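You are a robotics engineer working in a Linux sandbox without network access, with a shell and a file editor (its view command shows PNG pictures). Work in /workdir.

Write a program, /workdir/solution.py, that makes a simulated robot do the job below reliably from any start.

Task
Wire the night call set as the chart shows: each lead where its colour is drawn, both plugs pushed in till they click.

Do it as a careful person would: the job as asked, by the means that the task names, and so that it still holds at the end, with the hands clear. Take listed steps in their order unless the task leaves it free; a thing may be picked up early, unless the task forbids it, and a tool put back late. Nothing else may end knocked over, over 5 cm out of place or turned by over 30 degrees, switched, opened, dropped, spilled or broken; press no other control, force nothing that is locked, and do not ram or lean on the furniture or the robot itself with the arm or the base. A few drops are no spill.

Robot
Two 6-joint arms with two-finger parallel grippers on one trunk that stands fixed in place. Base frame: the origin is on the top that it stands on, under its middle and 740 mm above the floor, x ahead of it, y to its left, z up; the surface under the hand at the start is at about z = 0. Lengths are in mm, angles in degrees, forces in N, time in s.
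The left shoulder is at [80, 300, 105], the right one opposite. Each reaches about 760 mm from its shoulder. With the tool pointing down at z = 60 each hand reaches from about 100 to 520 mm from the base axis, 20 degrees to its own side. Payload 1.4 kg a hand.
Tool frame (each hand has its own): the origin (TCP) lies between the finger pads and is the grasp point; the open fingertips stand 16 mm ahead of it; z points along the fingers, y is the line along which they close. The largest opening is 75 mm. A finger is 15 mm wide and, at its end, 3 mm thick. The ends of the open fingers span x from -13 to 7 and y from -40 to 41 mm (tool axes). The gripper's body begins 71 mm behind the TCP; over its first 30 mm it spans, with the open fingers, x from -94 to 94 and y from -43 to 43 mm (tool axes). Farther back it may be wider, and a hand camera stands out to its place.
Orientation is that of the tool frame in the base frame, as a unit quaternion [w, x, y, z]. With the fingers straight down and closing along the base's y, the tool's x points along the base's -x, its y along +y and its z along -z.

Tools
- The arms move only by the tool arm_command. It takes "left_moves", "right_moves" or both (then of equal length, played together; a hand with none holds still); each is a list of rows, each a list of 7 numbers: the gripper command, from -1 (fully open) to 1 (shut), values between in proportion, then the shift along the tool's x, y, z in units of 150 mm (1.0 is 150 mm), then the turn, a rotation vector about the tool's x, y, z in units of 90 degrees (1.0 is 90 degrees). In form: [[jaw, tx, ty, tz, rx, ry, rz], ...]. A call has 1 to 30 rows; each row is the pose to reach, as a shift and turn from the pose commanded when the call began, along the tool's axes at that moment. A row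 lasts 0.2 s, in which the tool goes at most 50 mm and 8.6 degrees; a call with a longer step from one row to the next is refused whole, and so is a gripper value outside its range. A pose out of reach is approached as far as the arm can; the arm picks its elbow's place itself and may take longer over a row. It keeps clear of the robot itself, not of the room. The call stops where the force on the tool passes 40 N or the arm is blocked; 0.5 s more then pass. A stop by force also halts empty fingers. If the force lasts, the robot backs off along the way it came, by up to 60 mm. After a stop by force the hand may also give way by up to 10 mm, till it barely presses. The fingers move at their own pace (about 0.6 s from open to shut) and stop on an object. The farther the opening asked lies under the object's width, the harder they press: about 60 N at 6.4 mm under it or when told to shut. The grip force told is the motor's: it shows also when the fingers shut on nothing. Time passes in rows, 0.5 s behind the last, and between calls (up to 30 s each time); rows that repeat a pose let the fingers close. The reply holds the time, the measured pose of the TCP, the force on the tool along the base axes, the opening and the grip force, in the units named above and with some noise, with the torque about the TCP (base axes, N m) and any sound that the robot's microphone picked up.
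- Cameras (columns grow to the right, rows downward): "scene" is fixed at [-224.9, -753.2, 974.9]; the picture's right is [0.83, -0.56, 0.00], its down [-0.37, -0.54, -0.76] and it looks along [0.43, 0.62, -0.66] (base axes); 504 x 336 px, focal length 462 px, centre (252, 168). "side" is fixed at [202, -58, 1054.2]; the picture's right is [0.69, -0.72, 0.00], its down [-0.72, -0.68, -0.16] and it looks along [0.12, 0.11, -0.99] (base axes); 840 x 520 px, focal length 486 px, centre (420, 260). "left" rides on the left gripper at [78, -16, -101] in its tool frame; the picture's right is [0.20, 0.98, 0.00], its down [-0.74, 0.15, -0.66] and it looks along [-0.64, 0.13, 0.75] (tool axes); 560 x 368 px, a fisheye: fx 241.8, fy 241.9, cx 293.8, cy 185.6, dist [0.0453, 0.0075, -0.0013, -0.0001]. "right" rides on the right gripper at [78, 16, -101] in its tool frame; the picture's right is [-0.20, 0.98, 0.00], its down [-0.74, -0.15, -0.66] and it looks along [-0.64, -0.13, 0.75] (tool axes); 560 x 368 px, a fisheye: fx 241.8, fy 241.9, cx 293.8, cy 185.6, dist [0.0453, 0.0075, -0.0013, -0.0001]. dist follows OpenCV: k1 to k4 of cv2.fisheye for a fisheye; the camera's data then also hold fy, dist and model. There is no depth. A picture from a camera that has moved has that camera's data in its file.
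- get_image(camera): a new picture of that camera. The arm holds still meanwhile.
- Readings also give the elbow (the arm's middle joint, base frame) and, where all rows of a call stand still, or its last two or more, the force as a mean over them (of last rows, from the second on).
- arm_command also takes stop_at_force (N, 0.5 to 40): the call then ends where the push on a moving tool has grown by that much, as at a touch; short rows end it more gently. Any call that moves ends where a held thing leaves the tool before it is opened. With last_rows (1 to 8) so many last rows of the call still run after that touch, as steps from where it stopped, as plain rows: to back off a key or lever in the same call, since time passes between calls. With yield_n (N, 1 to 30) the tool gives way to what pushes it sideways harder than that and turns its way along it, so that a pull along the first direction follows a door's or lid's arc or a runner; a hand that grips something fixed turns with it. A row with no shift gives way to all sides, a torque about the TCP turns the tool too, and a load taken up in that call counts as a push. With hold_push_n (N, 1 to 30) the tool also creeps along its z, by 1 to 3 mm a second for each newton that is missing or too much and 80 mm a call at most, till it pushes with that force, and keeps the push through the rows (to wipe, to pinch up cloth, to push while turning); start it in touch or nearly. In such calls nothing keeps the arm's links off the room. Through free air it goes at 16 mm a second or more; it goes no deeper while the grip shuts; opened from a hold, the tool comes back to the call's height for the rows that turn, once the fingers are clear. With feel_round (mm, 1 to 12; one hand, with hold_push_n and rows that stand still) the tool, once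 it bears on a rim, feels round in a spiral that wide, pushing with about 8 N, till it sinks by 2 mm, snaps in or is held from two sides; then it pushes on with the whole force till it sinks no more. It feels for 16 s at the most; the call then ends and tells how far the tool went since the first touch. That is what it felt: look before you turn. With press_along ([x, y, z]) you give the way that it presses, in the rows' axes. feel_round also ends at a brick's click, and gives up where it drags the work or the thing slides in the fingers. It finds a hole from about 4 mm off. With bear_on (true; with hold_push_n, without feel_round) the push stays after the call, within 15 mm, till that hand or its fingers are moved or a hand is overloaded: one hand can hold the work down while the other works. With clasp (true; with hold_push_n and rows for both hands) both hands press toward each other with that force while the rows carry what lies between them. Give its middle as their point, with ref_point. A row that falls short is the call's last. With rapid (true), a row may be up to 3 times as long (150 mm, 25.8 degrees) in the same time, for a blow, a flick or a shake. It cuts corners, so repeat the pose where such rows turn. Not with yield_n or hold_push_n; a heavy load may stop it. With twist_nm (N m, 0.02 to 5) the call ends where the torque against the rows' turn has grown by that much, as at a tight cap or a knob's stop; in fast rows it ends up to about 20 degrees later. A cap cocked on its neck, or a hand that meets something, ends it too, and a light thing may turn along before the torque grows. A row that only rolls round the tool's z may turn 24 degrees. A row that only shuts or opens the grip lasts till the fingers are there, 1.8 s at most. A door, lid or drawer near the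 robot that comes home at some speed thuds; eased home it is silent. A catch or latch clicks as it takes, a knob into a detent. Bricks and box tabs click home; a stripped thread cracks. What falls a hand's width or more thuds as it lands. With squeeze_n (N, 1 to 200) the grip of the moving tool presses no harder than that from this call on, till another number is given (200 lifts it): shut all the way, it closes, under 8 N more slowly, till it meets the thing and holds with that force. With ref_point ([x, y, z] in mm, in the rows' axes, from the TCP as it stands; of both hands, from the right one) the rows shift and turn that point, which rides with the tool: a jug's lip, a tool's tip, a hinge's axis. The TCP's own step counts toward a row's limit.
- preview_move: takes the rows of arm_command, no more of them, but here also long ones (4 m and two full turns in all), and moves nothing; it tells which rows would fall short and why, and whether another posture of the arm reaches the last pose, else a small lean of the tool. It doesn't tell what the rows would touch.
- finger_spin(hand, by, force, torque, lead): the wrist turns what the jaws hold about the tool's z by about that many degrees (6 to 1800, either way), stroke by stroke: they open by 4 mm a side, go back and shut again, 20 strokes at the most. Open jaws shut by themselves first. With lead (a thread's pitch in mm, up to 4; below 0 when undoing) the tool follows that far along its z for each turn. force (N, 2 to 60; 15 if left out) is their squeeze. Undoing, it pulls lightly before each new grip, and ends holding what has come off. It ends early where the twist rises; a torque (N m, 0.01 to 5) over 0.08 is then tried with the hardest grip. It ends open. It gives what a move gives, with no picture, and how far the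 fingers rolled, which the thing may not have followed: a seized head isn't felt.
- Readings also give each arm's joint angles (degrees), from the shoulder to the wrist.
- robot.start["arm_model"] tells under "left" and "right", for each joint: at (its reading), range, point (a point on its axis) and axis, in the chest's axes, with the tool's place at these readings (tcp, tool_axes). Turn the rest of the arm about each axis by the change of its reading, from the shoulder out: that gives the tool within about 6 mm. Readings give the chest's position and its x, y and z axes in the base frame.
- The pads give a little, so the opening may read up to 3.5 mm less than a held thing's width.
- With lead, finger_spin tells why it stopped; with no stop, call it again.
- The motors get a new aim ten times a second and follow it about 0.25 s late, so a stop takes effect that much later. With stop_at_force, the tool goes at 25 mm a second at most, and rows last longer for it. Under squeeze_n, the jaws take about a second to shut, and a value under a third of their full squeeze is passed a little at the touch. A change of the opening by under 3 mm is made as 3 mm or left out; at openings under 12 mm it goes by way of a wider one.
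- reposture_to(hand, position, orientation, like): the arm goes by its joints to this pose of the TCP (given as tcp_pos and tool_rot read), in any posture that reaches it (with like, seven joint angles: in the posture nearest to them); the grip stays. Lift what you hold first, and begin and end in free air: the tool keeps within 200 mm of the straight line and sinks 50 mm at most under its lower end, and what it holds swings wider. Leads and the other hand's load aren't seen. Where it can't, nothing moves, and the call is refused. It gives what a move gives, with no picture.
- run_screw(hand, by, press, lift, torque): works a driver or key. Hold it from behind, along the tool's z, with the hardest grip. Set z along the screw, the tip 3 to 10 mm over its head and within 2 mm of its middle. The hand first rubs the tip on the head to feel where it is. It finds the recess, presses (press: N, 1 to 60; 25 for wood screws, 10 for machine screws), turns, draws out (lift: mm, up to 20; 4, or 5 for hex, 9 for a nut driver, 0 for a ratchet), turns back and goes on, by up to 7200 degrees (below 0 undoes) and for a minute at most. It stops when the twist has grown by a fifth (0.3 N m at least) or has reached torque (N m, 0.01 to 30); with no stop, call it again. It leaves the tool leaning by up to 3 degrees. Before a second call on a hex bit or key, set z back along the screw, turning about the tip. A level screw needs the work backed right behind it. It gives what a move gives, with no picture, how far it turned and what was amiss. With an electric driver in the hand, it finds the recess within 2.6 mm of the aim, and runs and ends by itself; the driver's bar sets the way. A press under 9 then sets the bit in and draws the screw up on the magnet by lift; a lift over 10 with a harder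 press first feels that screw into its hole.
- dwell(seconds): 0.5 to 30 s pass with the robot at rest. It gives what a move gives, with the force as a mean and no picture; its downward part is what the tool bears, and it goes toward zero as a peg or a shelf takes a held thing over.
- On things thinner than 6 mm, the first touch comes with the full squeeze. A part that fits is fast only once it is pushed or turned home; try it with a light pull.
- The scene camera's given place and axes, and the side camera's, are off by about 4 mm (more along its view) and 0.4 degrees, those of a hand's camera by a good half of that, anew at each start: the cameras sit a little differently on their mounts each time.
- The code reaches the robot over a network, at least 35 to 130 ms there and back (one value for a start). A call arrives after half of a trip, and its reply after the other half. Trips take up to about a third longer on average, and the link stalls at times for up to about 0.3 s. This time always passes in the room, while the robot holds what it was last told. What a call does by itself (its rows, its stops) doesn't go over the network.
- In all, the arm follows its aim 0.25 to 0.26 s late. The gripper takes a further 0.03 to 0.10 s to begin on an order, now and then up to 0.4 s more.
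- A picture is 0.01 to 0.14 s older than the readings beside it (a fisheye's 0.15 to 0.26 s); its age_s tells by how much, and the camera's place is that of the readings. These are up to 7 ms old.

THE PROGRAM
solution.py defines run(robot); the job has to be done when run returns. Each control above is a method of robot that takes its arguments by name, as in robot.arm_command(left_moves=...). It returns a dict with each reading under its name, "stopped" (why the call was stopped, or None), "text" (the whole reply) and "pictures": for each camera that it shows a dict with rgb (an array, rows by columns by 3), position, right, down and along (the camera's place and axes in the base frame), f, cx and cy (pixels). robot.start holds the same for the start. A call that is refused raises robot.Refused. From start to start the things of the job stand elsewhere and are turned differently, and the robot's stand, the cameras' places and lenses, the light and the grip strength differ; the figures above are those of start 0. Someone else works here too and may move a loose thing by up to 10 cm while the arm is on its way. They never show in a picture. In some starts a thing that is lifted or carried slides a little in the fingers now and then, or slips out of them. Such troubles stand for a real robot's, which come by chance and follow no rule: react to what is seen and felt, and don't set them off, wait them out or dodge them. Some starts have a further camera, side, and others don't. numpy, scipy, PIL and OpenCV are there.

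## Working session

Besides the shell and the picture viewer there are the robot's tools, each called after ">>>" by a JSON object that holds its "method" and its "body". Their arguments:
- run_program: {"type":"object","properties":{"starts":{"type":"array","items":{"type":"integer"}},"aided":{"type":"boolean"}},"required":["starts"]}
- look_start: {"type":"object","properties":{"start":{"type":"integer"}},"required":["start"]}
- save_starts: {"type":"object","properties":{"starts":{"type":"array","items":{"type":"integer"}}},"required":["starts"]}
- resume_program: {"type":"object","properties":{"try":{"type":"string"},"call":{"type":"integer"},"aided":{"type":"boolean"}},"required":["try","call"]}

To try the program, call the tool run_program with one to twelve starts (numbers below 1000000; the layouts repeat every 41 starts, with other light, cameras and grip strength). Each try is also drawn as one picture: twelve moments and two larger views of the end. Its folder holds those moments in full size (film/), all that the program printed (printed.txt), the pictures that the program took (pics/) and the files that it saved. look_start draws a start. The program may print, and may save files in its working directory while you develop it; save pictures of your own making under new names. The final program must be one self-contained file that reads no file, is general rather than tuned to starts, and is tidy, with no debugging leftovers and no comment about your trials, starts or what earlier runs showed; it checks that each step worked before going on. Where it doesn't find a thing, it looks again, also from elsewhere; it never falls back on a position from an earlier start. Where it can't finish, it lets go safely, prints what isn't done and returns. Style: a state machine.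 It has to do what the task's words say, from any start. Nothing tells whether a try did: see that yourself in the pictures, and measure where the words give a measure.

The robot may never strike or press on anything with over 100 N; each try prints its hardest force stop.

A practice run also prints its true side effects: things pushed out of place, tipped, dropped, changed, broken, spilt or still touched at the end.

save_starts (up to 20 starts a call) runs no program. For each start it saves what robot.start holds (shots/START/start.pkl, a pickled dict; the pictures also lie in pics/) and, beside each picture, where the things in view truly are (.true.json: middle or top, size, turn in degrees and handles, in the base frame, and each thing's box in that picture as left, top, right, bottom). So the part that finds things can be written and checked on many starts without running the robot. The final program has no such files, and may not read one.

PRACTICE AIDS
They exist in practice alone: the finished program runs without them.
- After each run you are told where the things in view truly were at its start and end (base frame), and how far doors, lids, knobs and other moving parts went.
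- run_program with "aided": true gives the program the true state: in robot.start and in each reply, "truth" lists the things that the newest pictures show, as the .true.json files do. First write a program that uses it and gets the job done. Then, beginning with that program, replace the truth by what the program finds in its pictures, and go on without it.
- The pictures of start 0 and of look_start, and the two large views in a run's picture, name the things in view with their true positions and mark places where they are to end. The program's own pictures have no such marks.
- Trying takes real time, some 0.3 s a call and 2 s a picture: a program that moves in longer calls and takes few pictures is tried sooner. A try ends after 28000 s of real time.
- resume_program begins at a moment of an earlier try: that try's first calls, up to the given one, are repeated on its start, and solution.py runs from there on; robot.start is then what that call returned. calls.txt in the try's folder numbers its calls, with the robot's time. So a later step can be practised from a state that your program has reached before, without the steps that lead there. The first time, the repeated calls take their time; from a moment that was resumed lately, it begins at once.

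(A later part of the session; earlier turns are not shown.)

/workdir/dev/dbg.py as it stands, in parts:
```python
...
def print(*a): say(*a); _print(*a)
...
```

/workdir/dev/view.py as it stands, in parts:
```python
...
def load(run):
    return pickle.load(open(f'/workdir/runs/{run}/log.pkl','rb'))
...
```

```bash
cd /workdir/dev; cat m6.py dbg.py build.py
```

```text
# ---------------------------------------------------------------------------------------------------- the job

class Job:
    """The state machine.  Each state is a method that does one step, checks it and returns the next state."""
    # The cameras' x and z, the hands' tilt, and how far apart they go.
    LOOKOUTS = [(-235, 255, 7, 0), (-268, 235, -8, 0), (-160, 220, 4, 70)]
    CHART_LOOKOUTS = [("left", -150, 40, 280), ("right", -150, -40, 280), ("left", -90, 60, 260), ("right", -90, -60, 300)]
    PECKS = [(0, 0), (0, 0), (0, 2), (0, -2), (2, 0), (-2, 0)]
    MOST_ROUNDS, MOST_TROUBLES = 70, 25

    def __init__(self, robot):
        self.rig = Rig(robot)
        self.wiring, self.filled, self.unlocated = None, set(), set(HANDS)
        self.scene, self.plugs, self.tried = Scene(), [], []
        self.errand = self.held = self.lead = self.empty_sag = None
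        self.pecks = self.presses = self.troubles = self.rounds = 0

    def run(self, state=None):
        state = state or self.begin
        while state:
            try:
                state = state()
            except (Trouble, ValueError, IndexError, cv2.error) as trouble:
                print("trouble in %s: %s" % (state.__name__, trouble))
                self.troubles += 1
                state = self.recover if self.troubles < self.MOST_TROUBLES + 5 else self.finish

    # ------------------------------------------------------------ helpers

    def missing(self, colour):
        """How many plugs of a colour aren't in yet."""
        return 2 - sum(self.wiring[socket] == colour for socket in self.filled)

    def planner(self):
        return Planner(self.rig, self.wiring, self.filled, self.scene, self.plugs, self.tried)

    def lookout(self, hand, x, y, z, tilt):
        """The pose that has the hand's camera at a point, tilted as little more than asked as the wrist allows."""
        for tilt in range(tilt, tilt + 40, 2):
            tool = hand_pose([0, 0, 0], 0, tilt)
            tool = shifted(tool, [x, y, z] - (tool @ self.rig.calibration.mount(hand))[:3, 3])
            if self.rig.reach(hand, tool, 4) is not None:
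                return tool
        raise Trouble("a lookout is out of reach")

    def parked(self, hand):
        x, z, tilt, _ = self.LOOKOUTS[0]
        return self.lookout(hand, x, self.rig.shoulder(hand)[1] + (130 if hand == "left" else -130), z, tilt)

    def way_to(self, hand, goal, height=95):
        """Up, across and down to a goal."""
        first, last = raised(self.rig.tool(hand), height), raised(goal, height)
        halfway = hand_pose((first[:3, 3] + last[:3, 3]) / 2, (bearing(first) + bearing(last)) / 2, TILT)
        return [first] + [halfway] * int(abs(bearing(first) - bearing(last)) > 100) + [last, goal]

    def go_alone(self, hand, goal):
        """Bring one hand to a goal while the other makes room."""
        other = HANDS[hand == "left"]
        self.rig.move({hand: self.way_to(hand, goal), other: [self.parked(other)]}, rest=1)

    def look_over(self, x, z, tilt, shift):
        """What the hands' cameras show of the table, each from two places."""
        rig, tabletops = self.rig, []
        middle = (rig.shoulder("left")[1] + rig.shoulder("right")[1]) / 2
        stops = [(290 + shift, np.clip(shift - 95, middle - 200, middle - 40)),
                 (np.clip(95 - shift, middle + 40, middle + 200), -290 - shift)]
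        for stop in sorted(stops, key=lambda stop: sum(abs(rig.tool(hand)[1, 3] - y) for hand, y in zip(HANDS, stop))):
            rig.move({hand: self.way_to(hand, self.lookout(hand, x, y, z, tilt)) for hand, y in zip(HANDS, stop)}, rest=1)
            for hand in HANDS:
                view = rig.look(hand, search=hand in self.unlocated)
                self.unlocated = self.unlocated - {hand} if view.marks else self.unlocated | {hand}
                tabletops += [Tabletop(view)] if view.marks else []
        return tabletops

    def tip_in_hand(self):
        return apply(self.held, [self.errand.kind.tip, 0, 0])

    def tip(self, tool):
        """Where the held plug's tip is from its socket's mouth."""
        return apply(tool, self.tip_in_hand()) - [0, SOCKET_Y[self.errand.socket], SOCKET_Z]

    def facing(self, depth, turn=(0, 0, 0)):
        errand = self.errand
        return plug_facing(errand.socket, errand.kind, errand.roll, [depth, *self.PECKS[self.pecks]], turn) @ inverse(self.held)

    def beside_socket(self, depth):
        """The hand's pose that has the held plug before the plain front of the unit."""
        y = SOCKET_Y[self.errand.socket]
        neighbour = SOCKET_Y[np.abs(SOCKET_Y - y).argsort()[1]]
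        return shifted(self.facing(depth), [0, 14 * np.sign(neighbour - y), 0])

    def pushing(self, depth, force, turn=(0, 0, 0)):
        """The aim that pushes the plug along its socket with a force."""
        return self.rig.pushing(self.errand.hand, self.facing(depth, turn), self.tip_in_hand(), force) + self.lead

    def lean(self, depth, force, turn=(0, 0, 0), rows=2):
        """Push, and tell how deep the plug is then and by what turn it is askew."""
        rig, hand = self.rig, self.errand.hand
        rig.send({hand: np.linspace(rig.aim[hand], self.pushing(depth, force, turn), rows + 1)[1:]})
        tool = rig.bent_tool(hand, self.tip_in_hand(), force)
        return self.tip(tool)[0], np.degrees(np.cross([1, 0, 0], (tool @ self.held)[:3, 0]))

    def rock(self, depth, force, turn, angle):
        """Push while the plug's rear end goes round in a small circle, which frees the joints of their friction."""
        circle = np.linspace(0, 2 * np.pi, 7)
        rocks = angle * np.c_[1.5 * np.sin(circle), np.cos(circle), np.sin(circle)]
        self.rig.send({self.errand.hand: [self.pushing(depth, force, np.add(turn, rock)) for rock in rocks]})

    def shut(self):
        rig, hand = self.rig, self.errand.hand
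        self.empty_sag, self.pecks, self.presses = rig.sag[hand], 0, 0
        rig.set_jaw(hand, 0)
        self.check_hold()

    def check_hold(self):
        """A plug has to show its width; a cord sinks into the pads, and has only to be alone between them."""
        opening = self.rig.opening(self.errand.hand)
        if opening > 4.5 if self.errand.behind else abs(opening - (2 * self.errand.radius - 1.5)) > 1.5:
            self.held = None
            raise Trouble("the fingers are shut on %.1f mm" % opening)

    # ------------------------------------------------------------ finding things

    def begin(self):
        rig = self.rig
        for hand in HANDS:
            rig.calibration.locate(View(rig.robot.start["pictures"][hand], hand, rig.angles[hand], rig.opening(hand)), True)
        for hand in HANDS:
            rig.rest_aim(hand)
        return self.survey

    def survey(self):
        """Look over the table and the sockets, from further places while plugs are missing."""
        self.rig.jaw = {hand: 20.0 if self.wiring else 75.0 for hand in HANDS}
        self.errand, self.scene, seen = None, Scene(), []
        for lookout in self.LOOKOUTS:
            for tabletop in self.look_over(*lookout):
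                self.scene.add(tabletop)
                seen = distinct(seen + tabletop.plugs(filter(self.missing, KINDS)))
            self.filled = {socket for socket in self.filled if self.scene.in_socket(socket, self.wiring[socket]) is not False}
            self.plugs = [plug for colour in KINDS for plug in [plug for plug in seen if plug.colour == colour][:self.missing(colour)]]
            unseen = len(SOCKET_Y) - len(self.filled) - sum(plug.fit > 0.75 for plug in self.plugs)
            if len(self.scene.tabletops) >= 7 and not unseen:
                break
        if not self.scene.tabletops:
            raise Trouble("the set isn't seen")
        for plug in self.plugs:
            plug.course = Course(self.scene, plug)
        return self.choose if self.wiring else self.read_chart

    def read_chart(self):
        for hand, x, y, z in self.CHART_LOOKOUTS:
            self.go_alone(hand, self.lookout(hand, x, y, z, 72))
            self.wiring = wiring_on_chart(self.rig.look(hand, learn=False))
            if self.wiring:
                return self.choose
        raise Trouble("the chart can't be read")

    def choose(self):
        self.rounds += 1
        if len(self.filled) == len(SOCKET_Y) or self.rounds > self.MOST_ROUNDS or self.troubles >= self.MOST_TROUBLES:
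            return self.finish
        self.errand = self.planner().reseating()
        if self.errand:
            return self.regrip
        self.errand = self.planner().choose()
        if self.errand is None:
            raise Trouble("no plug can be reached")
        return self.approach

    # ------------------------------------------------------------ taking a plug

    def approach(self):
        """Hover over the place to grip, and look at it closely."""
        rig, errand, hand = self.rig, self.errand, self.errand.hand
        planned, expected = errand.frame(), self.planner().best_run_up(errand)
        rig.jaw[hand] = 0.0
        self.go_alone(hand, errand.tool(60, planned @ plug_pose([-min(errand.run_up, 25), 0, 0], 0)))
        tabletop = Tabletop(rig.look(hand))
        self.scene.add(tabletop)
        seen = sorted(tabletop.plugs([errand.plug.colour], errand.plug.position, 45),
                      key=lambda plug: distance_of(plug.frame, errand.plug.frame))
        if seen:
            self.plugs[self.plugs.index(errand.plug)] = errand.plug = seen[0]
        errand.plug.course = Course(self.scene, errand.plug)
        if not (errand.behind in errand.plug.course.shown if errand.behind else seen or tabletop.covers(errand.plug)):
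            raise Trouble("the %s lead isn't where it was" % errand.plug.colour)
        moved = to_twist(inverse(planned) @ errand.frame())
        if np.linalg.norm(moved[:3]) > 15 or abs(moved[5]) > 25 or self.planner().best_run_up(errand) > expected + 15:
            return self.choose
        return self.reach_down if self.planner().can_grip(hand, errand.tool(0), 3) else self.choose

    def reach_down(self):
        """Come down with shut fingers, so that no cord gets between them, open them low, and run up to the place to grip."""
        rig, errand, hand = self.rig, self.errand, self.errand.hand
        landing, height = errand.landing(), -2 if errand.behind else 0
        rig.move({hand: [errand.tool(50, landing), errand.tool(2 * errand.kind.radius + 5, landing)]}, pace=20)
        rig.set_jaw(hand, errand.landing_opening())
        rig.move({hand: [errand.tool(height, landing)]}, pace=6, touching=True)
        if errand.run_up:
            rig.set_jaw(hand, errand.opening)
            way = [errand.tool(height, errand.frame(back)) for back in range(errand.run_up - 8, -1, -8)]
            rig.move({hand: way}, pace=9, touching=True)
        miss = apply(rig.look(hand).tool(), CORNER) - apply(errand.tool(0), CORNER)
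        if miss[2] > 4 or np.linalg.norm(miss) > 8:
            raise Trouble("the fingers are held off the %s lead" % errand.plug.colour)
        return self.grip

    def grip(self):
        rig, errand, hand = self.rig, self.errand, self.errand.hand
        self.shut()
        held = inverse(rig.look(hand).tool()) @ errand.frame()
        along, across = unit(held[:3, 0] * [1, 0, 1]), np.array([0, np.sign(held[1, 1]), 0])
        self.held = pose(np.stack([along, across, np.cross(along, across)], axis=1), held[:3, 3] * [1, 0, 1])
        errand.origin = errand.frame()
        return self.draw_out

    def draw_out(self):
        """Draw the plug back from under other leads, as far as it takes or the arm can."""
        rig, errand, hand = self.rig, self.errand, self.errand.hand
        tool, back = shifted(rig.tool(hand), [0, 0, 4]), unit((errand.frame(errand.run_up + 8) - errand.frame())[:3, 3] * [1, 1, 0])
        for pull in np.arange(errand.pull(), 0, -8):
            if self.planner().can_grip(hand, shifted(tool, pull * back), 2):
                errand.origin = shifted(errand.origin, pull * back)
                rig.haul(hand, [tool, shifted(tool, pull * back)], pace=15)
                break
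        return self.lay_down if errand.socket is None else self.carry

    def regrip(self):
        """Take hold of a plug that sticks in its socket."""
        rig, errand, hand = self.rig, self.errand, self.errand.hand
        goal = errand.frame() @ inverse(usual_hold(errand.kind))
        rig.jaw[hand] = errand.opening
        self.go_alone(hand, lifted_off(goal))
        rig.look(hand)
        rig.move({hand: [goal]}, pace=6, touching=True)
        self.shut()
        self.held, self.lead = usual_hold(errand.kind), rig.aim[hand] - rig.angles[hand] - rig.sag[hand]
        return self.withdraw

    def lay_down(self):
        """Put the gripped part on its spot.  A plug that hangs by its cord is trailed into line on the way."""
        rig, errand, hand = self.rig, self.errand, self.errand.hand
        self.tried += [(errand.plug.colour, errand.spot[:3, 3])]
        goal, trail = errand.tool(1, errand.spot), 0.7 * errand.behind * errand.spot[:3, 0]
        errand.spot = errand.origin
        rig.haul(hand, self.way_to(hand, shifted(goal, trail + [0, 0, 16]), 85) + [shifted(goal, [0, 0, 12])])
        rig.move({hand: [goal]}, pace=6, touching=True)
        return self.release

    def release(self):
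        rig, hand = self.rig, self.errand.hand
        rig.set_jaw(hand, self.errand.opening)
        if self.empty_sag is not None:
            rig.sag[hand] = self.empty_sag
        self.held = self.empty_sag = None
        rig.move({hand: [lifted_off(rig.tool(hand))]}, pace=15, touching=True)
        return self.survey

    # ------------------------------------------------------------ plugging it in

    def carry(self):
        """Lift the plug and bring it over its socket, by a roundabout way if its other end has to come out from under a loop."""
        rig, errand, hand = self.rig, self.errand, self.errand.hand
        way = self.way_to(hand, raised(self.beside_socket(-22), 100), CARRY_HEIGHT)
        corners = [shifted(way[-2], [-back, 0, 0]) for back in (160, 130, 100)] if errand.roundabout else []
        way[-2:-2] = [corner for corner in corners if rig.reach(hand, corner) is not None][:1]
        errand.spot = errand.origin
        rig.haul(hand, way)
        errand.spot = None
        self.check_hold()
        rig.look(hand)
        return self.inspect

    def inspect(self):
        """Find how the plug sits in the fingers now: a light touch on the unit tells how far forward, a picture the rest."""
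        rig, errand, hand = self.rig, self.errand, self.errand.hand
        rig.move({hand: [self.beside_socket(-14)]}, pace=18, touching=True)
        rig.send({hand: np.linspace(rig.aim[hand], rig.pushing(hand, self.beside_socket(3), self.tip_in_hand(), 4), 7)[1:]}, rest=1)
        self.check_hold()
        view = rig.look(hand, learn=False)
        for _ in range(2):
            self.held = self.held @ plug_pose([-self.tip(view.tool())[0], 0, 0], 0)
            held = fit_held(view, errand.plug.colour, self.held, self.scene.wood(hand))
            self.held = self.held if held is None else held
        away = shifted(rig.tool(hand), [-11, 0, 0])
        errand.roll = self.planner().roll_at(hand, errand.socket, self.held)
        shift = to_twist(inverse(usual_hold(errand.kind)) @ self.held)
        if errand.roll is None or abs(shift[0]) > 9 or abs(shift[4]) > 18:
            raise Trouble("the plug sits askew in the fingers")
        rig.move({hand: [away, self.facing(-13)]}, pace=9, touching=True)
        return self.align

    def align(self):
        """Bring the pin in line with the socket, just short of it."""
        rig, hand, trim = self.rig, self.errand.hand, np.zeros(6)
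        for attempt in range(5):
            goal = self.facing(-5)
            rig.settle(hand, self.facing(-13), goal, trim)
            miss = np.linalg.norm((self.tip(rig.look(hand).tool()) - self.tip(goal))[1:])
            if miss < 0.8 + 0.15 * attempt:
                break
            trim = np.clip(trim + 0.8 * (rig.angles_at(hand, goal) - rig.angles[hand]), -2.5, 2.5)
        self.check_hold()
        if miss > 3:
            raise Trouble("the plug can't be brought in line")
        self.lead = rig.aim[hand] - rig.angles[hand] - rig.sag[hand]
        return self.enter

    def enter(self):
        """Push lightly; a pin that stays on the socket's rim is tried again a little beside."""
        rig, entered = self.rig, max(3.2, self.errand.kind.pin / 4)
        rig.clicked = False
        self.lean(-1, 1, rows=3)
        self.lean(0, 7, rows=5)
        depth, _ = self.lean(5, 10)
        if depth < entered and not rig.clicked:
            self.rock(5, 10, (0, 0, 0), 1.5)
            depth, _ = self.lean(5, 11)
        if depth > entered or rig.clicked:
            return self.press
        self.lean(-8, 0, rows=3)
        if self.pecks + 1 == len(self.PECKS):
            raise Trouble("the plug doesn't find its socket")
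        self.pecks += 1
        return self.inspect

    def press(self):
        """Push straight, and harder whenever the plug stands still, till it clicks."""
        rig, hand, pin = self.rig, self.errand.hand, self.errand.kind.pin
        force, strongest, turn, stalls = 10, min(rig.strongest(hand, self.tip_in_hand()), 28), np.zeros(3), 0
        depth, gain = self.tip(rig.bent_tool(hand, self.tip_in_hand(), force))[0], pin - 12
        try:
            while not rig.clicked and stalls < 4:
                goal = min(depth + 5, pin + 1)
                if gain < 3:
                    stalls += force >= strongest
                    force = min(force + 3, strongest * (1 + 0.03 * stalls))
                    if force > 15:
                        self.rock(goal, force - 1, turn, 1.5 + 0.4 * stalls)
                if not rig.clicked:
                    reached, askew = self.lean(goal, force, turn)
                    depth, gain, turn = reached, reached - depth, np.clip(turn - 0.6 * askew, -3, 3)
            self.lean(min(depth, pin) if not rig.clicked else pin, 0, rows=3)
        except Trouble:
            self.check_hold()
        if not rig.clicked:
            return self.withdraw
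        self.filled.add(self.errand.socket)
        return self.release

    def withdraw(self):
        """Draw out a plug that hasn't been heard to click.  One that is all the way in and holds fast is home."""
        rig, hand = self.rig, self.errand.hand
        depth = self.tip(rig.look(hand, learn=False).tool())[0]
        for force in range(-3, -20, -3):
            before = np.inf
            while -6 < depth < before - 2:
                before, (depth, _) = depth, self.lean(depth - 5, force)
        self.lean(depth if depth > 0 else -12, 0, rows=3)
        self.presses += 1
        if depth > self.errand.kind.pin - 2:
            self.filled.add(self.errand.socket)
            return self.release
        if depth > -3 or self.presses > 1 + (self.errand.origin is None):
            raise Trouble("the plug doesn't click")
        return self.inspect

    # ------------------------------------------------------------ when something went wrong, and the end

    def recover(self):
        """Lay down what the hand still holds, where it came from if its cord has snagged; then let go and look anew."""
        rig, errand = self.rig, self.errand
        if errand is None:
            return self.survey if self.troubles < self.MOST_TROUBLES else self.finish
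        self.tried.append((errand.plug.colour, errand.landing()[:3, 3]))
        errand.setbacks += 1
        tool = rig.tool(errand.hand)
        if self.held is None or errand.setbacks > 3 or apply(tool, self.tip_in_hand())[0] > 3 and tool[2, 3] < 65:
            return self.release
        if errand.spot is None:
            errand.spot = self.planner().free_spot(errand)
        if errand.spot is None or errand.setbacks == 3:
            errand.spot = plug_pose([min(tool[0, 3], -90), tool[1, 3], 0], bearing(tool) + 180 * errand.turned)
        rig.move({errand.hand: [shifted(tool, [-12, 0, 0])]}, pace=10, touching=True)
        return self.lay_down

    def finish(self):
        """Leave the hands open and clear, and tell what isn't done."""
        for hand in HANDS:
            try:
                self.rig.set_jaw(hand, 40.0)
                self.rig.move({hand: self.way_to(hand, self.parked(hand))}, touching=True)
            except Trouble as trouble:
                print("the %s hand isn't parked: %s" % (hand, trouble))
        undone = [colour for colour in KINDS if self.missing(colour)]
        print("Not wired: " + ", ".join(undone) if undone else "All five leads are wired as the chart shows.")


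def run(robot):
    Job(robot).run()
import pickle, time, os, traceback
np.set_printoptions(precision=1, suppress=True, linewidth=220)
class Spy:
    def __init__(s, robot):
        s.robot, s.start, s.Refused, s.log = robot, robot.start, robot.Refused, [('start', {}, robot.start, {})]
        s.job = None; s.state = ''; s.first = 0
    def __getattr__(s, name):
        if name.startswith('__'): raise AttributeError(name)
        def call(**kw):
            r = getattr(s.robot, name)(**kw); s.log.append((name, kw, r, dict(state=s.state, n=s.first+len(s.log))))
            for l in r['text'].split('\n'):
                if l.startswith('stopped') or (l.startswith('heard') and l != 'heard: snap'): say('     !!', l)
            return r
        return call
_print, _out = print, []
def say(*a): _out.append(' '.join(map(str, a)))
def print(*a): say(*a); _print(*a)
def truth(r, colour):
    return [(t['centre'], t['yaw']+90, t['tilt']-90) for t in r.get('truth', []) if t['name'] == colour + ' plug']
def snapshot(job):
    rig = {k: v for k, v in job.rig.__dict__.items() if k not in ('robot', 'chains', 'calibration', 'look')}
    cal = {k: v for k, v in job.rig.calibration.__dict__.items() if k in ('state', 'spread', 'last_angles')}
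    return copy.deepcopy(dict(rig=rig, cal=cal, filled=job.filled, wiring=job.wiring, tried=job.tried))
def trace(job, spy):
    rig = job.rig; spy.snaps = {}
    def wrap(name):
        f = getattr(job, name)
        def g():
            spy.state = name; n = spy.first + len(spy.log) - 1; t = time.process_time()
            if name == 'survey': spy.snaps[n] = snapshot(job)
            try: return f()
            except (ValueError, IndexError, cv2.error): say(traceback.format_exc()); raise
            finally:
                t = time.process_time() - t; e = job.errand; txt = ''
                if name == 'survey': txt = ' '.join('%s(%d,%d,%d f%.2f)' % (p.colour[:3], *p.position[:2], p.yaw, p.fit) for p in job.plugs) + ' marks ' + str([t_.view.marks for t_ in job.scene.tabletops])
                try:
                    if name == 'choose' and e and len(job.filled) < 10: txt = '%s %s(%d,%d,%d) behind %d turned %d runup %d way %.0f roll %s -> %s' % (e.hand, e.plug.colour, *e.plug.position[:2], e.plug.yaw, e.behind, e.turned, e.run_up, e.in_the_way(), str(e.roll) + " thread %.0f round %d" % (job.planner().threading(e), e.roundabout), e.socket if e.spot is None else (e.spot[:2,3], round(yaw_of(e.spot))))
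                    if name == 'approach': txt = '%s yaw %.1f fit %.2f runup %d way %.0f thread %.0f pull %d under %s' % (e.frame()[:2,3], yaw_of(e.frame()), e.plug.fit, e.run_up, e.in_the_way(), job.planner().threading(e), e.pull(), {c: (int(u.min()), int(u.max())) for c, u in e.plug.course.under.items() if len(u)})
                    if name in ('grip', 'inspect') and job.held is not None: txt = 'held %s w %.1f roll %s sag %s' % (to_twist(inverse(usual_hold(e.kind)) @ job.held), rig.opening(e.hand), e.roll, rig.sag[e.hand])
                    if name == 'read_chart': txt = str(job.wiring)
                except Exception as x: txt = 'TRACEFAIL ' + repr(x)
                say('#%d t%.0f cpu%.1f %s: %s' % (n, rig.reading['clock'], t, name, txt))
        g.__name__ = name
        setattr(job, name, g)
    for name, f in list(Job.__dict__.items()):
        if callable(f) and name in STATES: wrap(name)
    look0, lean0 = rig.look, job.lean
    def look(hand, **kw):
        v = look0(hand, **kw); e = job.errand
        spy.log[-1][3].update(hand=hand, camera=v.camera, mount=v.mount, opening=v.opening, angles=v.angles, marks=v.marks, held=job.held, colour=e and e.plug.colour, socket=e and e.socket, plug=e and e.frame(), set=rig.calibration.set_pose(), filled=set(job.filled))
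        if spy.state in ('inspect', 'align', 'enter', 'withdraw') and job.held is not None and e.socket is not None:
            mine = apply(rig.calibration.set_pose() @ v.tool() @ job.held, [(e.kind.pin - 9)/2, 0, 0])
            say('     look %s marks %d tip %s turn %s' % (spy.state, v.marks, job.tip(v.tool()), to_twist(v.tool() @ job.held)[3:]), [(np.array(t[0]) - mine, t[2]) for t in truth(spy.log[-1][2], e.plug.colour) if np.linalg.norm(np.array(t[0]) - mine) < 30])
        return v
    def lean(depth, force, *a, **kw):
        r = lean0(depth, force, *a, **kw)
        say('     lean %.1f %.0f -> %.1f askew %s e %.1f Fx %.0f %s' % (depth, force, r[0], r[1], np.abs(rig.aim[job.errand.hand]-rig.angles[job.errand.hand]).max(), rig.reading[job.errand.hand+'_ft_force'][0], 'CLICK' if rig.clicked else ''))
        return r
    rig.look, job.lean = look, lean
STATES = 'begin draw_out reach_down read_chart survey choose approach grip inspect carry align enter press withdraw regrip release lay_down recover check finish give_up'.split()
def run(robot):
    spy = Spy(robot); snap = None
    if 'RESUME' in globals():
        L = pickle.load(open('/workdir/runs/%s/log.pkl' % RESUME[0], 'rb')); spy.start = L['log'][0][2]; snap = L['snaps'][RESUME[1]]; spy.first = RESUME[1]; spy.log = [L['log'][0]]
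    job = Job(spy); trace(job, spy); job.MOST_ROUNDS = globals().get('ROUNDS', 26)
    if snap:
        job.rig.__dict__.update(snap['rig']); job.rig.calibration.__dict__.update(snap['cal']); job.filled, job.wiring = snap['filled'], snap['wiring']
        job.unlocated, job.tried = set(), snap.get('tried', [])
    try: job.run(job.survey if snap else None)
    except Exception: print(traceback.format_exc())
    finally:
        print('FILLED', sorted(job.filled), 'troubles', job.troubles, 'rounds', job.rounds)
        open('trace.txt', 'w').write('\n'.join(_out) + '\n')
        pickle.dump(dict(log=spy.log, snaps=spy.snaps), open('log.pkl', 'wb'))
import sys,glob,os
os.chdir('/workdir/dev')
def source(extra=()):
    s=''.join(open(f).read() for f in sorted(glob.glob('m[0-9].py')))
    s=s.replace('@@TEMPLATE@@',open('template.txt').read())
    return s+''.join('\n\n'+open(f).read() for f in extra)
open('core.py','w').write(source())
if __name__=='__main__':
    open('../solution.py','w').write(source(sys.argv[1:]).rstrip()+'\n')
```

```bash
cd /workdir/dev; cat m2.py; cat t29.py tl.py sh.py tr.sh ed.py
```

```text
# ---------------------------------------------------------------------------------------------------- pictures

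# One finger (tool axes, y outward from its pad) and the gripper's body, as the corners of convex shapes.
FINGER = np.array([[6, 0, 16], [6, 3, 16], [-6, 0, 16], [-6, 3, 16], [7, 0, -66], [7, 26, -40], [7, 24, -66],
                   [-45, 0, -28], [-45, 12, -30], [-70, 0, -45], [-70, 24, -66]], float)
FINGERTIP = np.array([[6, 0, 16], [6, 2.4, 16], [-6.3, 0, 16], [-6.3, 2.4, 16], [6.4, 0, -10], [6.4, 7, -10],
                      [-25, 0, -10], [-25, 7.8, -10]])
BODY = np.array([[x, y, z] for x in (-94, 10) for y in (-46, 46) for z in (-130, -62)], float)


def camera_pose(picture):
    axes = np.stack([picture["right"], picture["down"], picture["along"]], axis=1)
    return pose(nearest_rotation(axes), picture["position"])


class View:
    """A picture of a hand's fisheye camera.  Calibration.locate gives it its pose."""

    def __init__(self, picture, hand, angles, opening):
        self.hand, self.angles, self.opening = hand, angles, opening
        self.rgb = np.asarray(picture["rgb"]).astype(np.float32)
        self.gray = self.rgb.mean(axis=2)
        self.focal = np.array([picture["f"], picture["fy"]])
        self.centre = np.array([picture["cx"], picture["cy"]])
        self.distortion = np.r_[np.asarray(picture["dist"])[::-1], 1.0]
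        self.camera = self.mount = self.free = self.lit = None
        self.marks = 0

    def pixels(self, points, camera=None):
        local = apply(inverse(self.camera if camera is None else camera), points)
        radius = np.hypot(local[..., 0], local[..., 1]) + 1e-9
        angle = np.arctan2(radius, local[..., 2])
        bent = angle * np.polyval(self.distortion, np.minimum(angle, 1.6) ** 2)
        return self.centre + self.focal * local[..., :2] * (bent / radius)[..., None]

    def tool(self):
        return self.camera @ inverse(self.mount)

    def rays(self, pixels):
        """Unit directions through pixels."""
        flat = (np.asarray(pixels, float) - self.centre) / self.focal
        bent = np.linalg.norm(flat, axis=-1) + 1e-9
        angle = bent
        for _ in range(6):
            angle = bent / np.polyval(self.distortion, angle ** 2)
        local = np.concatenate([flat * (np.sin(angle) / bent)[..., None], np.cos(angle)[..., None]], axis=-1)
        return local @ self.camera[:3, :3].T

    def on_level(self, pixels, height):
        rays = self.rays(pixels)
        return self.camera[:3, 3] + rays * ((height - self.camera[2, 3]) / np.minimum(rays[..., 2:], -1e-3))

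    @staticmethod
    def sample(image, pixels):
        return cv2.remap(image, np.asarray(pixels, np.float32), None, cv2.INTER_LINEAR)

    def shape_mask(self, corners, camera=None):
        """The pixels that a convex shape covers."""
        share = np.linspace(0, 1, 5)[:, None, None, None]
        points = (corners[:, None] * share + corners[None] * (1 - share)).reshape(-1, 3)
        mask = np.zeros(self.gray.shape, np.uint8)
        outline = cv2.convexHull(np.round(self.pixels(points, camera) * 8).astype(np.int32))
        return cv2.fillConvexPoly(mask, outline, 1, shift=3)

    def finger(self, shape, side):
        return (shape + [0, self.opening / 2, 0]) * [1, side, 1]

    def fingertips(self, mount):
        """Points of the two open fingers (tool axes) and the pixels that show them, where these stand out clearly."""
        points, pixels = [], []
        for side in (1, -1):
            point = self.finger(np.array([6.0, 1.5, 12]), side)
            expected = self.pixels(point, mount)
            column, row = np.round(expected).astype(int)
            outline = (self.pixels(self.finger(FINGERTIP, side), mount) - [column - 12, row - 12]) * 8 + 3.5
            shape = cv2.fillConvexPoly(np.full((200, 200), 255, np.uint8), cv2.convexHull(np.round(outline).astype(np.int32)), 0)
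            shape = cv2.GaussianBlur(cv2.resize(shape, (25, 25), interpolation=cv2.INTER_AREA).astype(np.float32), (0, 0), 0.8)
            seen = self.gray[row - 24:row + 25, column - 24:column + 25]
            score = cv2.matchTemplate(seen, shape, cv2.TM_CCOEFF_NORMED)
            j, i = np.add(np.unravel_index(score[1:-1, 1:-1].argmax(), (23, 23)), 1)
            if score[j, i] > 0.94:
                points.append(point)
                pixels.append(expected + [i - 12 + parabola_peak(*score[j, i - 1:i + 2]),
                                          j - 12 + parabola_peak(*score[j - 1:j + 2, i])])
        return np.array(points), np.array(pixels)

    def set_mount(self, mount):
        """Given the camera's pose on the tool, mark the pixels that show neither the gripper nor the lens's rim."""
        self.mount = mount
        rows, columns = np.indices(self.gray.shape)
        self.lit = np.hypot(columns - self.centre[0], rows - self.centre[1]) < 282
        hidden = self.shape_mask(BODY, mount)
        for side in (1, -1):
            hidden |= self.shape_mask(self.finger(FINGER, side), mount)
        self.gripper = hidden > 0
        self.free = (self.lit & (cv2.dilate(hidden, np.ones((7, 7), np.uint8)) == 0)).astype(np.float32)


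def parabola_peak(before, at, after):
    return 0.5 * (before - after) / min(before - 2 * at + after, -1e-9)


class Fronts:
    """Finds the print on the units' fronts in a picture."""
    SCALE = 2
    BANDS = ((2, 15), (16, 29), (28, 48))

    def __init__(self):
        cells = np.frombuffer(zlib.decompress(base64.b64decode(PRINT)), np.uint8).reshape(PRINT_SHAPE)
        self.coarse = cv2.GaussianBlur(1 - cells.astype(np.float32) / 7, (0, 0), 1.0)
        rows, columns = np.indices((PRINT_SHAPE[0] * self.SCALE, PRINT_SHAPE[1] * self.SCALE), np.float32) / self.SCALE
        fine = cv2.remap(1 - cells.astype(np.float32) / 7, columns, rows, cv2.INTER_CUBIC, None, cv2.BORDER_REPLICATE)
        self.fine = cv2.GaussianBlur(fine, (0, 0), 0.5 * self.SCALE)
        self.patches = []
        for top, bottom in self.BANDS:
            inked = np.flatnonzero(cells[top + 2:bottom - 1].max(axis=0) > 1)
            for run in np.split(inked, np.flatnonzero(np.diff(inked) > 5) + 1):
                cuts = np.linspace(run[0] - 2, run[-1] + 2, 2 + (run[-1] - run[0]) // 23).round().astype(int)
                self.patches += [(top, bottom, left, right) for left, right in zip(cuts, cuts[1:])]

    @staticmethod
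    def point(row, column):
        row, column = np.broadcast_arrays(row, column)
        return np.stack([0.0 * row, PRINT_CORNER[0] - column, PRINT_CORNER[1] - row], axis=-1)

    def match(self, view, camera, reach):
        """Points of the fronts and the pixels that show them, each within reach (mm) of where camera puts it."""
        points, pixels, scale = [], [], self.SCALE
        for top, bottom, left, right in self.patches:
            middle = self.point((top + bottom) / 2, (left + right) / 2)
            probe = view.pixels(middle + [[0, 0, 0], [0, 1, 0], [0, 0, 1]], camera)
            if np.linalg.svd(probe[1:] - probe[0])[1][1] < 0.42 or middle[0] < camera[0, 3]:
                continue
            rows = np.arange((top - reach) * scale, (bottom + reach) * scale + 1) / scale
            columns = np.arange((left - reach) * scale, (right + reach) * scale + 1) / scale
            grid = view.pixels(self.point(rows[:, None], columns[None]), camera)
            free = view.sample(view.free, grid)
            if free.mean() < 0.4:
                continue
            patch = self.fine[top * scale:bottom * scale + 1, left * scale:right * scale + 1]
            seen = cv2.GaussianBlur(view.sample(view.gray, grid), (0, 0), 0.4 * scale)
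            score = cv2.matchTemplate(seen, patch, cv2.TM_CCOEFF_NORMED)
            j, i = np.unravel_index(score.argmax(), score.shape)
            inside = 0 < j < score.shape[0] - 1 and 0 < i < score.shape[1] - 1
            if not inside or score[j, i] < 0.7 or free[j:j + patch.shape[0], i:i + patch.shape[1]].min() < 0.5:
                continue
            down = (j + parabola_peak(*score[j - 1:j + 2, i])) / scale - reach
            across = (i + parabola_peak(*score[j, i - 1:i + 2])) / scale - reach
            points.append(middle)
            pixels.append(view.pixels(middle - [0, across, down], camera))
        return np.array(points).reshape(-1, 3), np.array(pixels).reshape(-1, 2)

    def guesses(self, view, camera):
        """Matches like those of match, for when the set's place isn't known yet: the likeliest places of its units."""
        found = []
        for distance in range(-70, 71, 14):
            ys, zs = camera[1, 3] + np.arange(300, -300, -1.0), np.arange(130, -20, -1.0)
            plane = np.stack(np.broadcast_arrays(float(distance), ys[None], zs[:, None]), axis=-1)
            grid = view.pixels(plane, camera)
            seen = cv2.GaussianBlur(view.sample(view.gray, grid), (0, 0), 1.0)
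            for middle in (315, 210, 96, 8, -105, -210, -315):
                left = PRINT_CORNER[0] - middle - 38
                score = cv2.matchTemplate(seen, self.coarse[:, left:left + 77], cv2.TM_CCOEFF_NORMED)
                j, i = np.unravel_index(score.argmax(), score.shape)
                rows, columns = np.array([8, 8, 38, 38]), np.array([8, 68, 8, 68])
                found.append((score[j, i], self.point(rows, left + columns), grid[j + rows, i + columns]))
        return [guess[1:] for guess in sorted(found, key=lambda guess: -guess[0])[:12]]


class Calibration:
    """A Kalman filter for the place of the set and for what the arms' readings are off by.

    Its state: the set's pose in the base frame, and for each arm its joints' offsets, their play, and the shift of
    the camera on its mount.  Every picture that shows the units' fronts corrects it.
    """
    PLAY = np.array([0.5, 0.4, 0.4, 0.6, 0.4, 0.4])
    PIXEL_NOISE = 0.25

    def __init__(self, start, chains):
        self.chains, self.fronts = chains, Fronts()
        self.state = np.r_[480.0, np.zeros(41)]
        arm = np.r_[1.5, 1.5, 1.5, 2.5, 2.5, 2.5, self.PLAY, 2.0, 2.0, 2.0, 0.25, 0.25, 0.25]
        self.spread = np.diag(np.r_[80, 200, 0.5, 0.1, 0.1, 10, arm, arm] ** 2)
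        self.nominal = {hand: inverse(chains[hand].tool) @ camera_pose(start["pictures"][hand]) for hand in HANDS}
        self.last_angles = {hand: chains[hand].home for hand in HANDS}

    @staticmethod
    def part(hand, name):
        first = 6 + 18 * HANDS.index(hand) + {"offset": 0, "play": 6, "mount": 12}[name]
        return slice(first, first + 6)

    def set_pose(self):
        """The set's frame in the base frame."""
        return from_twist(self.state[:6])

    def error(self, hand):
        return self.state[self.part(hand, "offset")] + self.state[self.part(hand, "play")]

    def mount(self, hand):
        return self.nominal[hand] @ from_twist(self.state[self.part(hand, "mount")])

    def tool(self, hand, angles):
        """Where the tool truly is at these readings."""
        return inverse(self.set_pose()) @ self.chains[hand].tool_at(angles + self.error(hand))

    def angles_for(self, hand, goal, seed):
        """The readings at which the tool truly is at goal, or None."""
        angles = self.chains[hand].solve(self.set_pose() @ goal, seed + self.error(hand))
        return None if angles is None else angles - self.error(hand)

    def camera(self, view):
        return self.tool(view.hand, view.angles) @ self.mount(view.hand)

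    def correct(self, predict, measured, noise, columns):
        """An iterated, robust Kalman step.  Returns the state's new spread and each measurement's miss."""
        before, jacobian = self.state.copy(), np.zeros((measured.size, self.state.size))
        for step in range(7):
            predicted = predict()
            if step in (0, 1, 3):
                for column in columns:
                    self.state[column] += 1e-3
                    jacobian[:, column] = (predict() - predicted).ravel() / 1e-3
                    self.state[column] -= 1e-3
            miss = np.linalg.norm(measured - predicted, axis=1)
            scale = max(1.5 * noise, 1.5 * np.median(miss))
            variance = np.repeat(noise ** 2 * (1 + (miss / scale) ** 2) ** 2, measured.shape[1])
            gain = np.linalg.solve(jacobian @ self.spread @ jacobian.T + np.diag(variance), jacobian @ self.spread).T
            self.state = before + gain @ ((measured - predicted).ravel() + jacobian @ (self.state - before))
        spread = self.spread - gain @ jacobian @ self.spread
        return (spread + spread.T) / 2, np.linalg.norm(measured - predict(), axis=1)

    def fit(self, view, points, pixels, noise):
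        first = self.part(view.hand, "offset").start
        return self.correct(lambda: view.pixels(points, self.camera(view)), pixels, noise,
                            [*range(6), *range(first, first + 18)])

    def learn_mount(self, view):
        """Correct the camera's place on the hand by where it sees the open fingers."""
        points, pixels = view.fingertips(self.mount(view.hand))
        if len(points):
            part = self.part(view.hand, "mount")
            self.spread, _ = self.correct(lambda: view.pixels(points, self.mount(view.hand)), pixels, 0.4,
                                          range(part.start, part.stop))

    def loosen(self, hand, angles):
        """The joints' play and give change as the arm moves."""
        keep = np.ones(self.state.size)
        part = self.part(hand, "play")
        keep[part] = 0.93 * np.exp(-np.abs(angles - self.last_angles[hand]).mean() / 25)
        self.state *= keep
        self.spread *= np.outer(keep, keep)
        self.spread[part, part] += np.diag((1 - keep[part] ** 2) * self.PLAY ** 2)
        self.last_angles[hand] = angles

    def track(self, view, reaches):
        """Correct the state by matches sought within each of the reaches in turn.  Returns how many fit, and the spread."""
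        before = self.state.copy()
        for reach in reaches:
            points, pixels = self.fronts.match(view, self.camera(view), reach)
            if len(points) < 4:
                return 0, None
            self.state = before.copy()
            spread, miss = self.fit(view, points, pixels, self.PIXEL_NOISE)
        return int((miss < 0.8).sum()), spread

    def locate(self, view, search=False):
        """Give the view its pose, and learn from it.  With search, the set is sought in the whole picture."""
        if view.opening > 74:
            self.learn_mount(view)
        view.set_mount(self.mount(view.hand))
        self.loosen(view.hand, view.angles)
        before = self.state.copy()
        best = (0, before, self.spread)
        if search:
            attempts = [(guess, (7, 4, 2), 10) for guess in self.fronts.guesses(view, self.camera(view))]
        else:
            attempts = [(None, (5, 2), 5), (None, (12, 5, 2), 6)]
        for guess, reaches, fewest in attempts:
            self.state = before.copy()
            if guess is not None:
                self.fit(view, *guess, 1.5)
            count, spread = self.track(view, reaches)
            if count > best[0] and count >= fewest:
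                best = (count, self.state.copy(), spread)
            if best[0] >= 10 and not search:
                break
        view.marks, self.state, self.spread = best
        view.camera, view.mount = self.camera(view), self.mount(view.hand)


import sys,time
from off import *
from tl import surveys, mosaic
WIRING=('black','blue','blue','black','green','red','red','green','yellow','yellow')
def job_at(L,n,V):
    class R: start=L['log'][0][2]
    job=Job(R); snap=L['snaps'][n]
    job.rig.calibration.__dict__.update(snap['cal'])
    for name,kw,r,m in L['log']:
        if m.get('n',0)>n and 'set' in m and m['marks']: job.rig.calibration.state[:6]=to_twist(m['set']); break
    job.filled=set(snap['filled']); job.wiring=WIRING
    for v in V:
        if v.marks: job.scene.add(Tabletop(v))
    seen=distinct([p for t in job.scene.tabletops for p in t.plugs(filter(job.missing,KINDS))])
    job.plugs=[p for c in KINDS for p in [p for p in seen if p.colour==c][:job.missing(c)]]
    for p in job.plugs: p.course=Course(job.scene,p)
    return job
def desc(e): return '%s %s(%d,%d,%d) behind %d turned %d runup %d way %.0f round %d roll %s -> %s' % (e.hand, e.plug.colour, *e.plug.position[:2], e.plug.yaw, e.behind, e.turned, e.run_up, e.in_the_way(), e.roundabout, e.roll, e.socket if e.spot is None else (e.spot[:2,3], round(yaw_of(e.spot))))
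def draw(job,V,e,s=1.0):
    im=mosaic(V,s,x1=-330); px=lambda p:(int((400-p[1])*s),int((20-p[0])*s))
    for p in job.plugs:
        for q in p.course.points[7:]: cv2.circle(im,px(q),1,(255,255,255),-1)
        for c,u in p.course.under.items():
            for b in u: cv2.circle(im,px(p.course.frame(b)[:3,3]),2,(255,0,255),-1)
    if e:
        cv2.circle(im,px(e.landing()[:3,3]),8,(255,255,0),1); cv2.circle(im,px(e.frame()[:3,3]),10,(255,255,255),1)
    return im
if __name__=='__main__':
    L=load(sys.argv[1]); S=surveys(L); ims=[]; verbose='-v' in sys.argv; sel=[a for a in sys.argv[2:] if a!='-v']
    for n,V in S.items():
        if not V or (sel and str(n) not in sel): continue
        t=time.process_time(); job=job_at(L,n,V)
        if len(job.filled)==10: continue
        t1=time.process_time(); P=job.planner()
        e=P.reseating(); print('#',n,sorted(job.filled),' '.join('%s(%d,%d,%d)' % (p.colour[:3], *p.position[:2], p.yaw) for p in job.plugs), 'RESEAT' if e else '')
        e=P.choose(); print('    %.1f+%.1fs'%(t1-t,time.process_time()-t1), e and desc(e), e and ('thread %.0f pull %d'%(P.threading(e),e.pull())))
        ims.append(text(draw(job,V,e),'#%d'%n))
        if verbose:
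            for c,e in sorted((w for p in job.plugs for w in P.ways(p)),key=lambda w:w[0])[:25]: print('      %.1f'%c,desc(e),'thread %.0f lead %.0f'%(P.threading(e),P.lead_cost(e.plug.colour)))
    sheet(ims,2)
import sys
from off import *
def surveys(L):
    ns=sorted(L['snaps']); out={n:[] for n in ns}
    for v,m,r in views(L,['survey']):
        out[max(n for n in ns if n<m['n'])].append(v)
    return out
def mosaic(V, s=0.75, x0=20, x1=-300, y0=400, y1=-380, z=4):
    xs,ys=np.arange(x0,x1,-1/s),np.arange(y0,y1,-1/s)
    P=np.stack(np.broadcast_arrays(xs[:,None],ys[None],float(z)),-1); best=np.full(P.shape[:2],np.inf); im=np.zeros(P.shape,np.float32)
    for v in V:
        px=v.pixels(P); d=np.where(v.sample(v.free,px)>.9,np.linalg.norm(P-v.camera[:3,3],axis=-1),np.inf)
        g=170/np.median(v.rgb[v.free>0][:,0]); k=d<best; im[k]=v.sample(v.rgb,px)[k]*g; best=np.minimum(best,d)
    return np.ascontiguousarray(np.clip(im[...,::-1],0,255).astype(np.uint8))
if __name__=='__main__':
    L=load(sys.argv[1]); S=surveys(L); sel=[int(a) for a in sys.argv[2:]]
    sheet([text(mosaic(V),'#%d'%n) for n,V in S.items() if V and (not sel or sel[0]<=n<=sel[1])],3)
import sys
from off import *
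L=load(sys.argv[1]); ns=[int(a) for a in sys.argv[2:]]
sheet([text(flip(bgr(v,1.15)),'#%d %s'%(m['n'],m['state'])) for v,m,r in views(L) if m['n'] in ns],3)
#!/bin/bash
grep -v "^     l" /workdir/runs/$1/trace.txt | grep -v -E "(draw_out|carry|align|enter|release|press|lay_down|recover|withdraw|reach_down|begin): $" | grep -v -E "(inspect: |read_chart: \('black', 'blue', 'blue', 'black', 'green', 'red', 'red', 'green', 'yellow', 'yellow'\))" | sed -E 's/ cpu[0-9.]+//; s/ marks \[.*//; s/ roll \S+ sag .*//; s/ f0\.9[0-9]//g; s/behind 0 turned 0 //; s/ +/ /g' | cut -c1-200
def sub(f,a,b,n=1):
    s=open(f).read(); assert s.count(a)>=1,(f,a); assert n==0 or s.count(a)==n,(f,a,s.count(a)); open(f,'w').write(s.replace(a,b))
def between(f,a,b,new):
    s=open(f).read(); i=s.index(a); j=s.index(b,i+1); open(f,'w').write(s[:i]+new+s[j:])
```

```bash
cd /workdir/dev; cat off.py; ls ../runs | tail -20; ls ../shots/0 ../shots/0/pics; python3 -c "
import json
d=json.load(open('/workdir/shots/3/pics/000_left.true.json')) if __import__('os').path.exists('/workdir/shots/3/pics/000_left.true.json') else None
print(json.dumps(d)[:3000])"; python3 tl.py 018_start16
```

```text
import build; from core import *; from view import load, sheet
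np.set_printoptions(precision=2, suppress=True, linewidth=220)
def views(L, states=None):
    for name,kw,r,m in L['log']:
        if name=='get_image' and 'camera' in m and (states is None or m['state'] in states):
            v=View(r['pictures'][m['hand']], m['hand'], m['angles'], m['opening']); v.set_mount(m['mount']); v.camera=m['camera']; v.marks=m['marks']
            yield v,m,r
def bgr(v, gain=1.0): return np.ascontiguousarray(np.clip(v.rgb[:,:,::-1]*gain,0,255).astype(np.uint8))
def flip(im): return np.ascontiguousarray(im[::-1,::-1])
def text(im, s): cv2.putText(im,s,(4,16),0,0.5,(255,255,255),1,cv2.LINE_AA); return im
def crop_held(v, held, colour, Z=5, half=(34,46), gain=1.4, extra=()):
    k=KINDS[colour]; c=np.round(v.pixels(np.array([-4.,0,16]), v.mount)).astype(int)
    x0,y0=c[0]-half[0],c[1]-half[1]
    im=cv2.resize(bgr(v,gain)[y0:y0+2*half[1],x0:x0+2*half[0]],None,fx=Z,fy=Z,interpolation=cv2.INTER_CUBIC)
    for H,col in ((held,(255,255,255)),)+tuple(extra):
      if H is not None:
        for rings in (k.grip,k.boot,k.rings((k.half,2.5),(k.tip,2.5))):
            cv2.polylines(im,[cv2.convexHull(((v.pixels(apply(H,rings),v.mount)+.5-[x0,y0])*Z).astype(np.int32))],True,col,1)
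    return flip(im)
COL=dict(black=(255,255,255),blue=(255,80,0),green=(0,220,0),red=(0,0,255),yellow=(0,230,230))
def share_im(T):
    return np.clip(sum(T.shares[c][...,None]*np.array(COL[c]) for c in COL)*(0.3+0.7*T.view.free[...,None]),0,255).astype(np.uint8)
004_start0
005_start0
006_start0
007_start0
008_start0
009_start0
010_start0
011_start0
012_start0
013_start0
014_start1
014_start2
014_start3
015_start0
016_start1
017_start10
017_start16
017_start17
018_start16
018_start17
../shots/0:
pics
start.pkl

../shots/0/pics:
000_left.json
000_left.png
000_left.true.json
000_right.json
000_right.png
000_right.true.json
000_scene.json
000_scene.png
000_scene.true.json
000_side.json
000_side.png
000_side.true.json
{"time_s": 0.0, "things": [{"name": "black lead", "centre": [298.0, -19.0, 2.0], "corners": [[384.0, -64.0, 6.0], [392.0, 4.0, 6.0], [237.0, 12.0, 2.0], [229.0, -38.0, 2.0]], "top_z": 6.0, "box": [13, -24, 74, 77]}, {"name": "black plug", "centre": [414.0, 1.0, 6.0], "size": [12.0, 12.0, 48.0], "yaw": -97.0, "tilt": 90, "foot_top_z": [0.0, 12.0], "box": [29, 56, 58, 108]}, {"name": "black plug", "centre": [406.0, -66.0, 6.0], "size": [12.0, 12.0, 48.0], "yaw": -97.0, "tilt": 90, "foot_top_z": [0.0, 12.0], "box": [9, 73, 20, 98]}, {"name": "blue lead", "centre": [274.0, -130.0, 3.0], "corners": [[356.0, -182.0, 7.0], [369.0, -115.0, 7.0], [215.0, -92.0, 2.0], [202.0, -139.0, 2.0]], "top_z": 7.0}, {"name": "blue plug", "centre": [401.0, -122.0, 8.0], "size": [15.0, 15.0, 69.0], "yaw": -101.0, "tilt": 90, "foot_top_z": [0.0, 15.0]}, {"name": "blue plug", "centre": [388.0, -188.0, 8.0], "size": [15.0, 15.0, 69.0], "yaw": -101.0, "tilt": 90, "foot_top_z": [0.0, 15.0]}, {"name": "red lead", "centre": [259.0, 163.0, 3.0], "corners": [[317.0, 86.0, 7.0], [354.0, 143.0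, 7.0], [212.0, 219.0, 2.0], [187.0, 175.0, 2.0]], "top_z": 7.0, "box": [65, -105, 242, 51]}, {"name": "red plug", "centre": [381.0, 126.0, 8.0], "size": [15.0, 15.0, 69.0], "yaw": -122.0, "tilt": 90, "foot_top_z": [0.0, 15.0], "box": [107, 22, 144, 85]}, {"name": "red plug", "centre": [345.0, 68.0, 8.0], "size": [15.0, 15.0, 69.0], "yaw": -122.0, "tilt": 90, "foot_top_z": [0.0, 15.0], "box": [56, -17, 97, 54]}, {"name": "green lead", "centre": [312.0, 312.0, 2.0], "corners": [[371.0, 236.0, 6.0], [407.0, 293.0, 6.0], [275.0, 368.0, 2.0], [242.0, 325.0, 2.0]], "top_z": 6.0, "box": [228, -71, 437, 111]}, {"name": "green plug", "centre": [428.0, 280.0, 6.0], "size": [12.0, 12.0, 53.0], "yaw": -122.0, "tilt": 90, "foot_top_z": [0.0, 12.0], "box": [253, 100, 291, 138]}, {"name": "green plug", "centre": [392.0, 223.0, 6.0], "size": [12.0, 12.0, 53.0], "yaw": -122.0, "tilt": 90, "foot_top_z": [0.0, 12.0], "box": [199, 51, 236, 96]}, {"name": "yellow lead", "centre": [307.0, -289.0, 2.0], "corners": [[243.0, -321.0, 2.0], [401.0, -316.0, 6.0], [395.0, -248.0, 6.0], [237.0, -272.0, 2.0]], "top_z": 6.0}, {"name": "yellow plug", "centre": [420.0, -246.0, 6.0], "size": [12.0, 12.0, 53.0], "yaw": -85.0, "tilt": 90, "foot_top_z": [0.0, 12.0]}, {"name": "yellow plug", "centre": [425.0, -314.0, 6.0], "size": [12.0, 12.0, 53.0], "yaw": -85.0, "tilt": 90, "foot_top_z": [0.0, 12.0]}]}
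```

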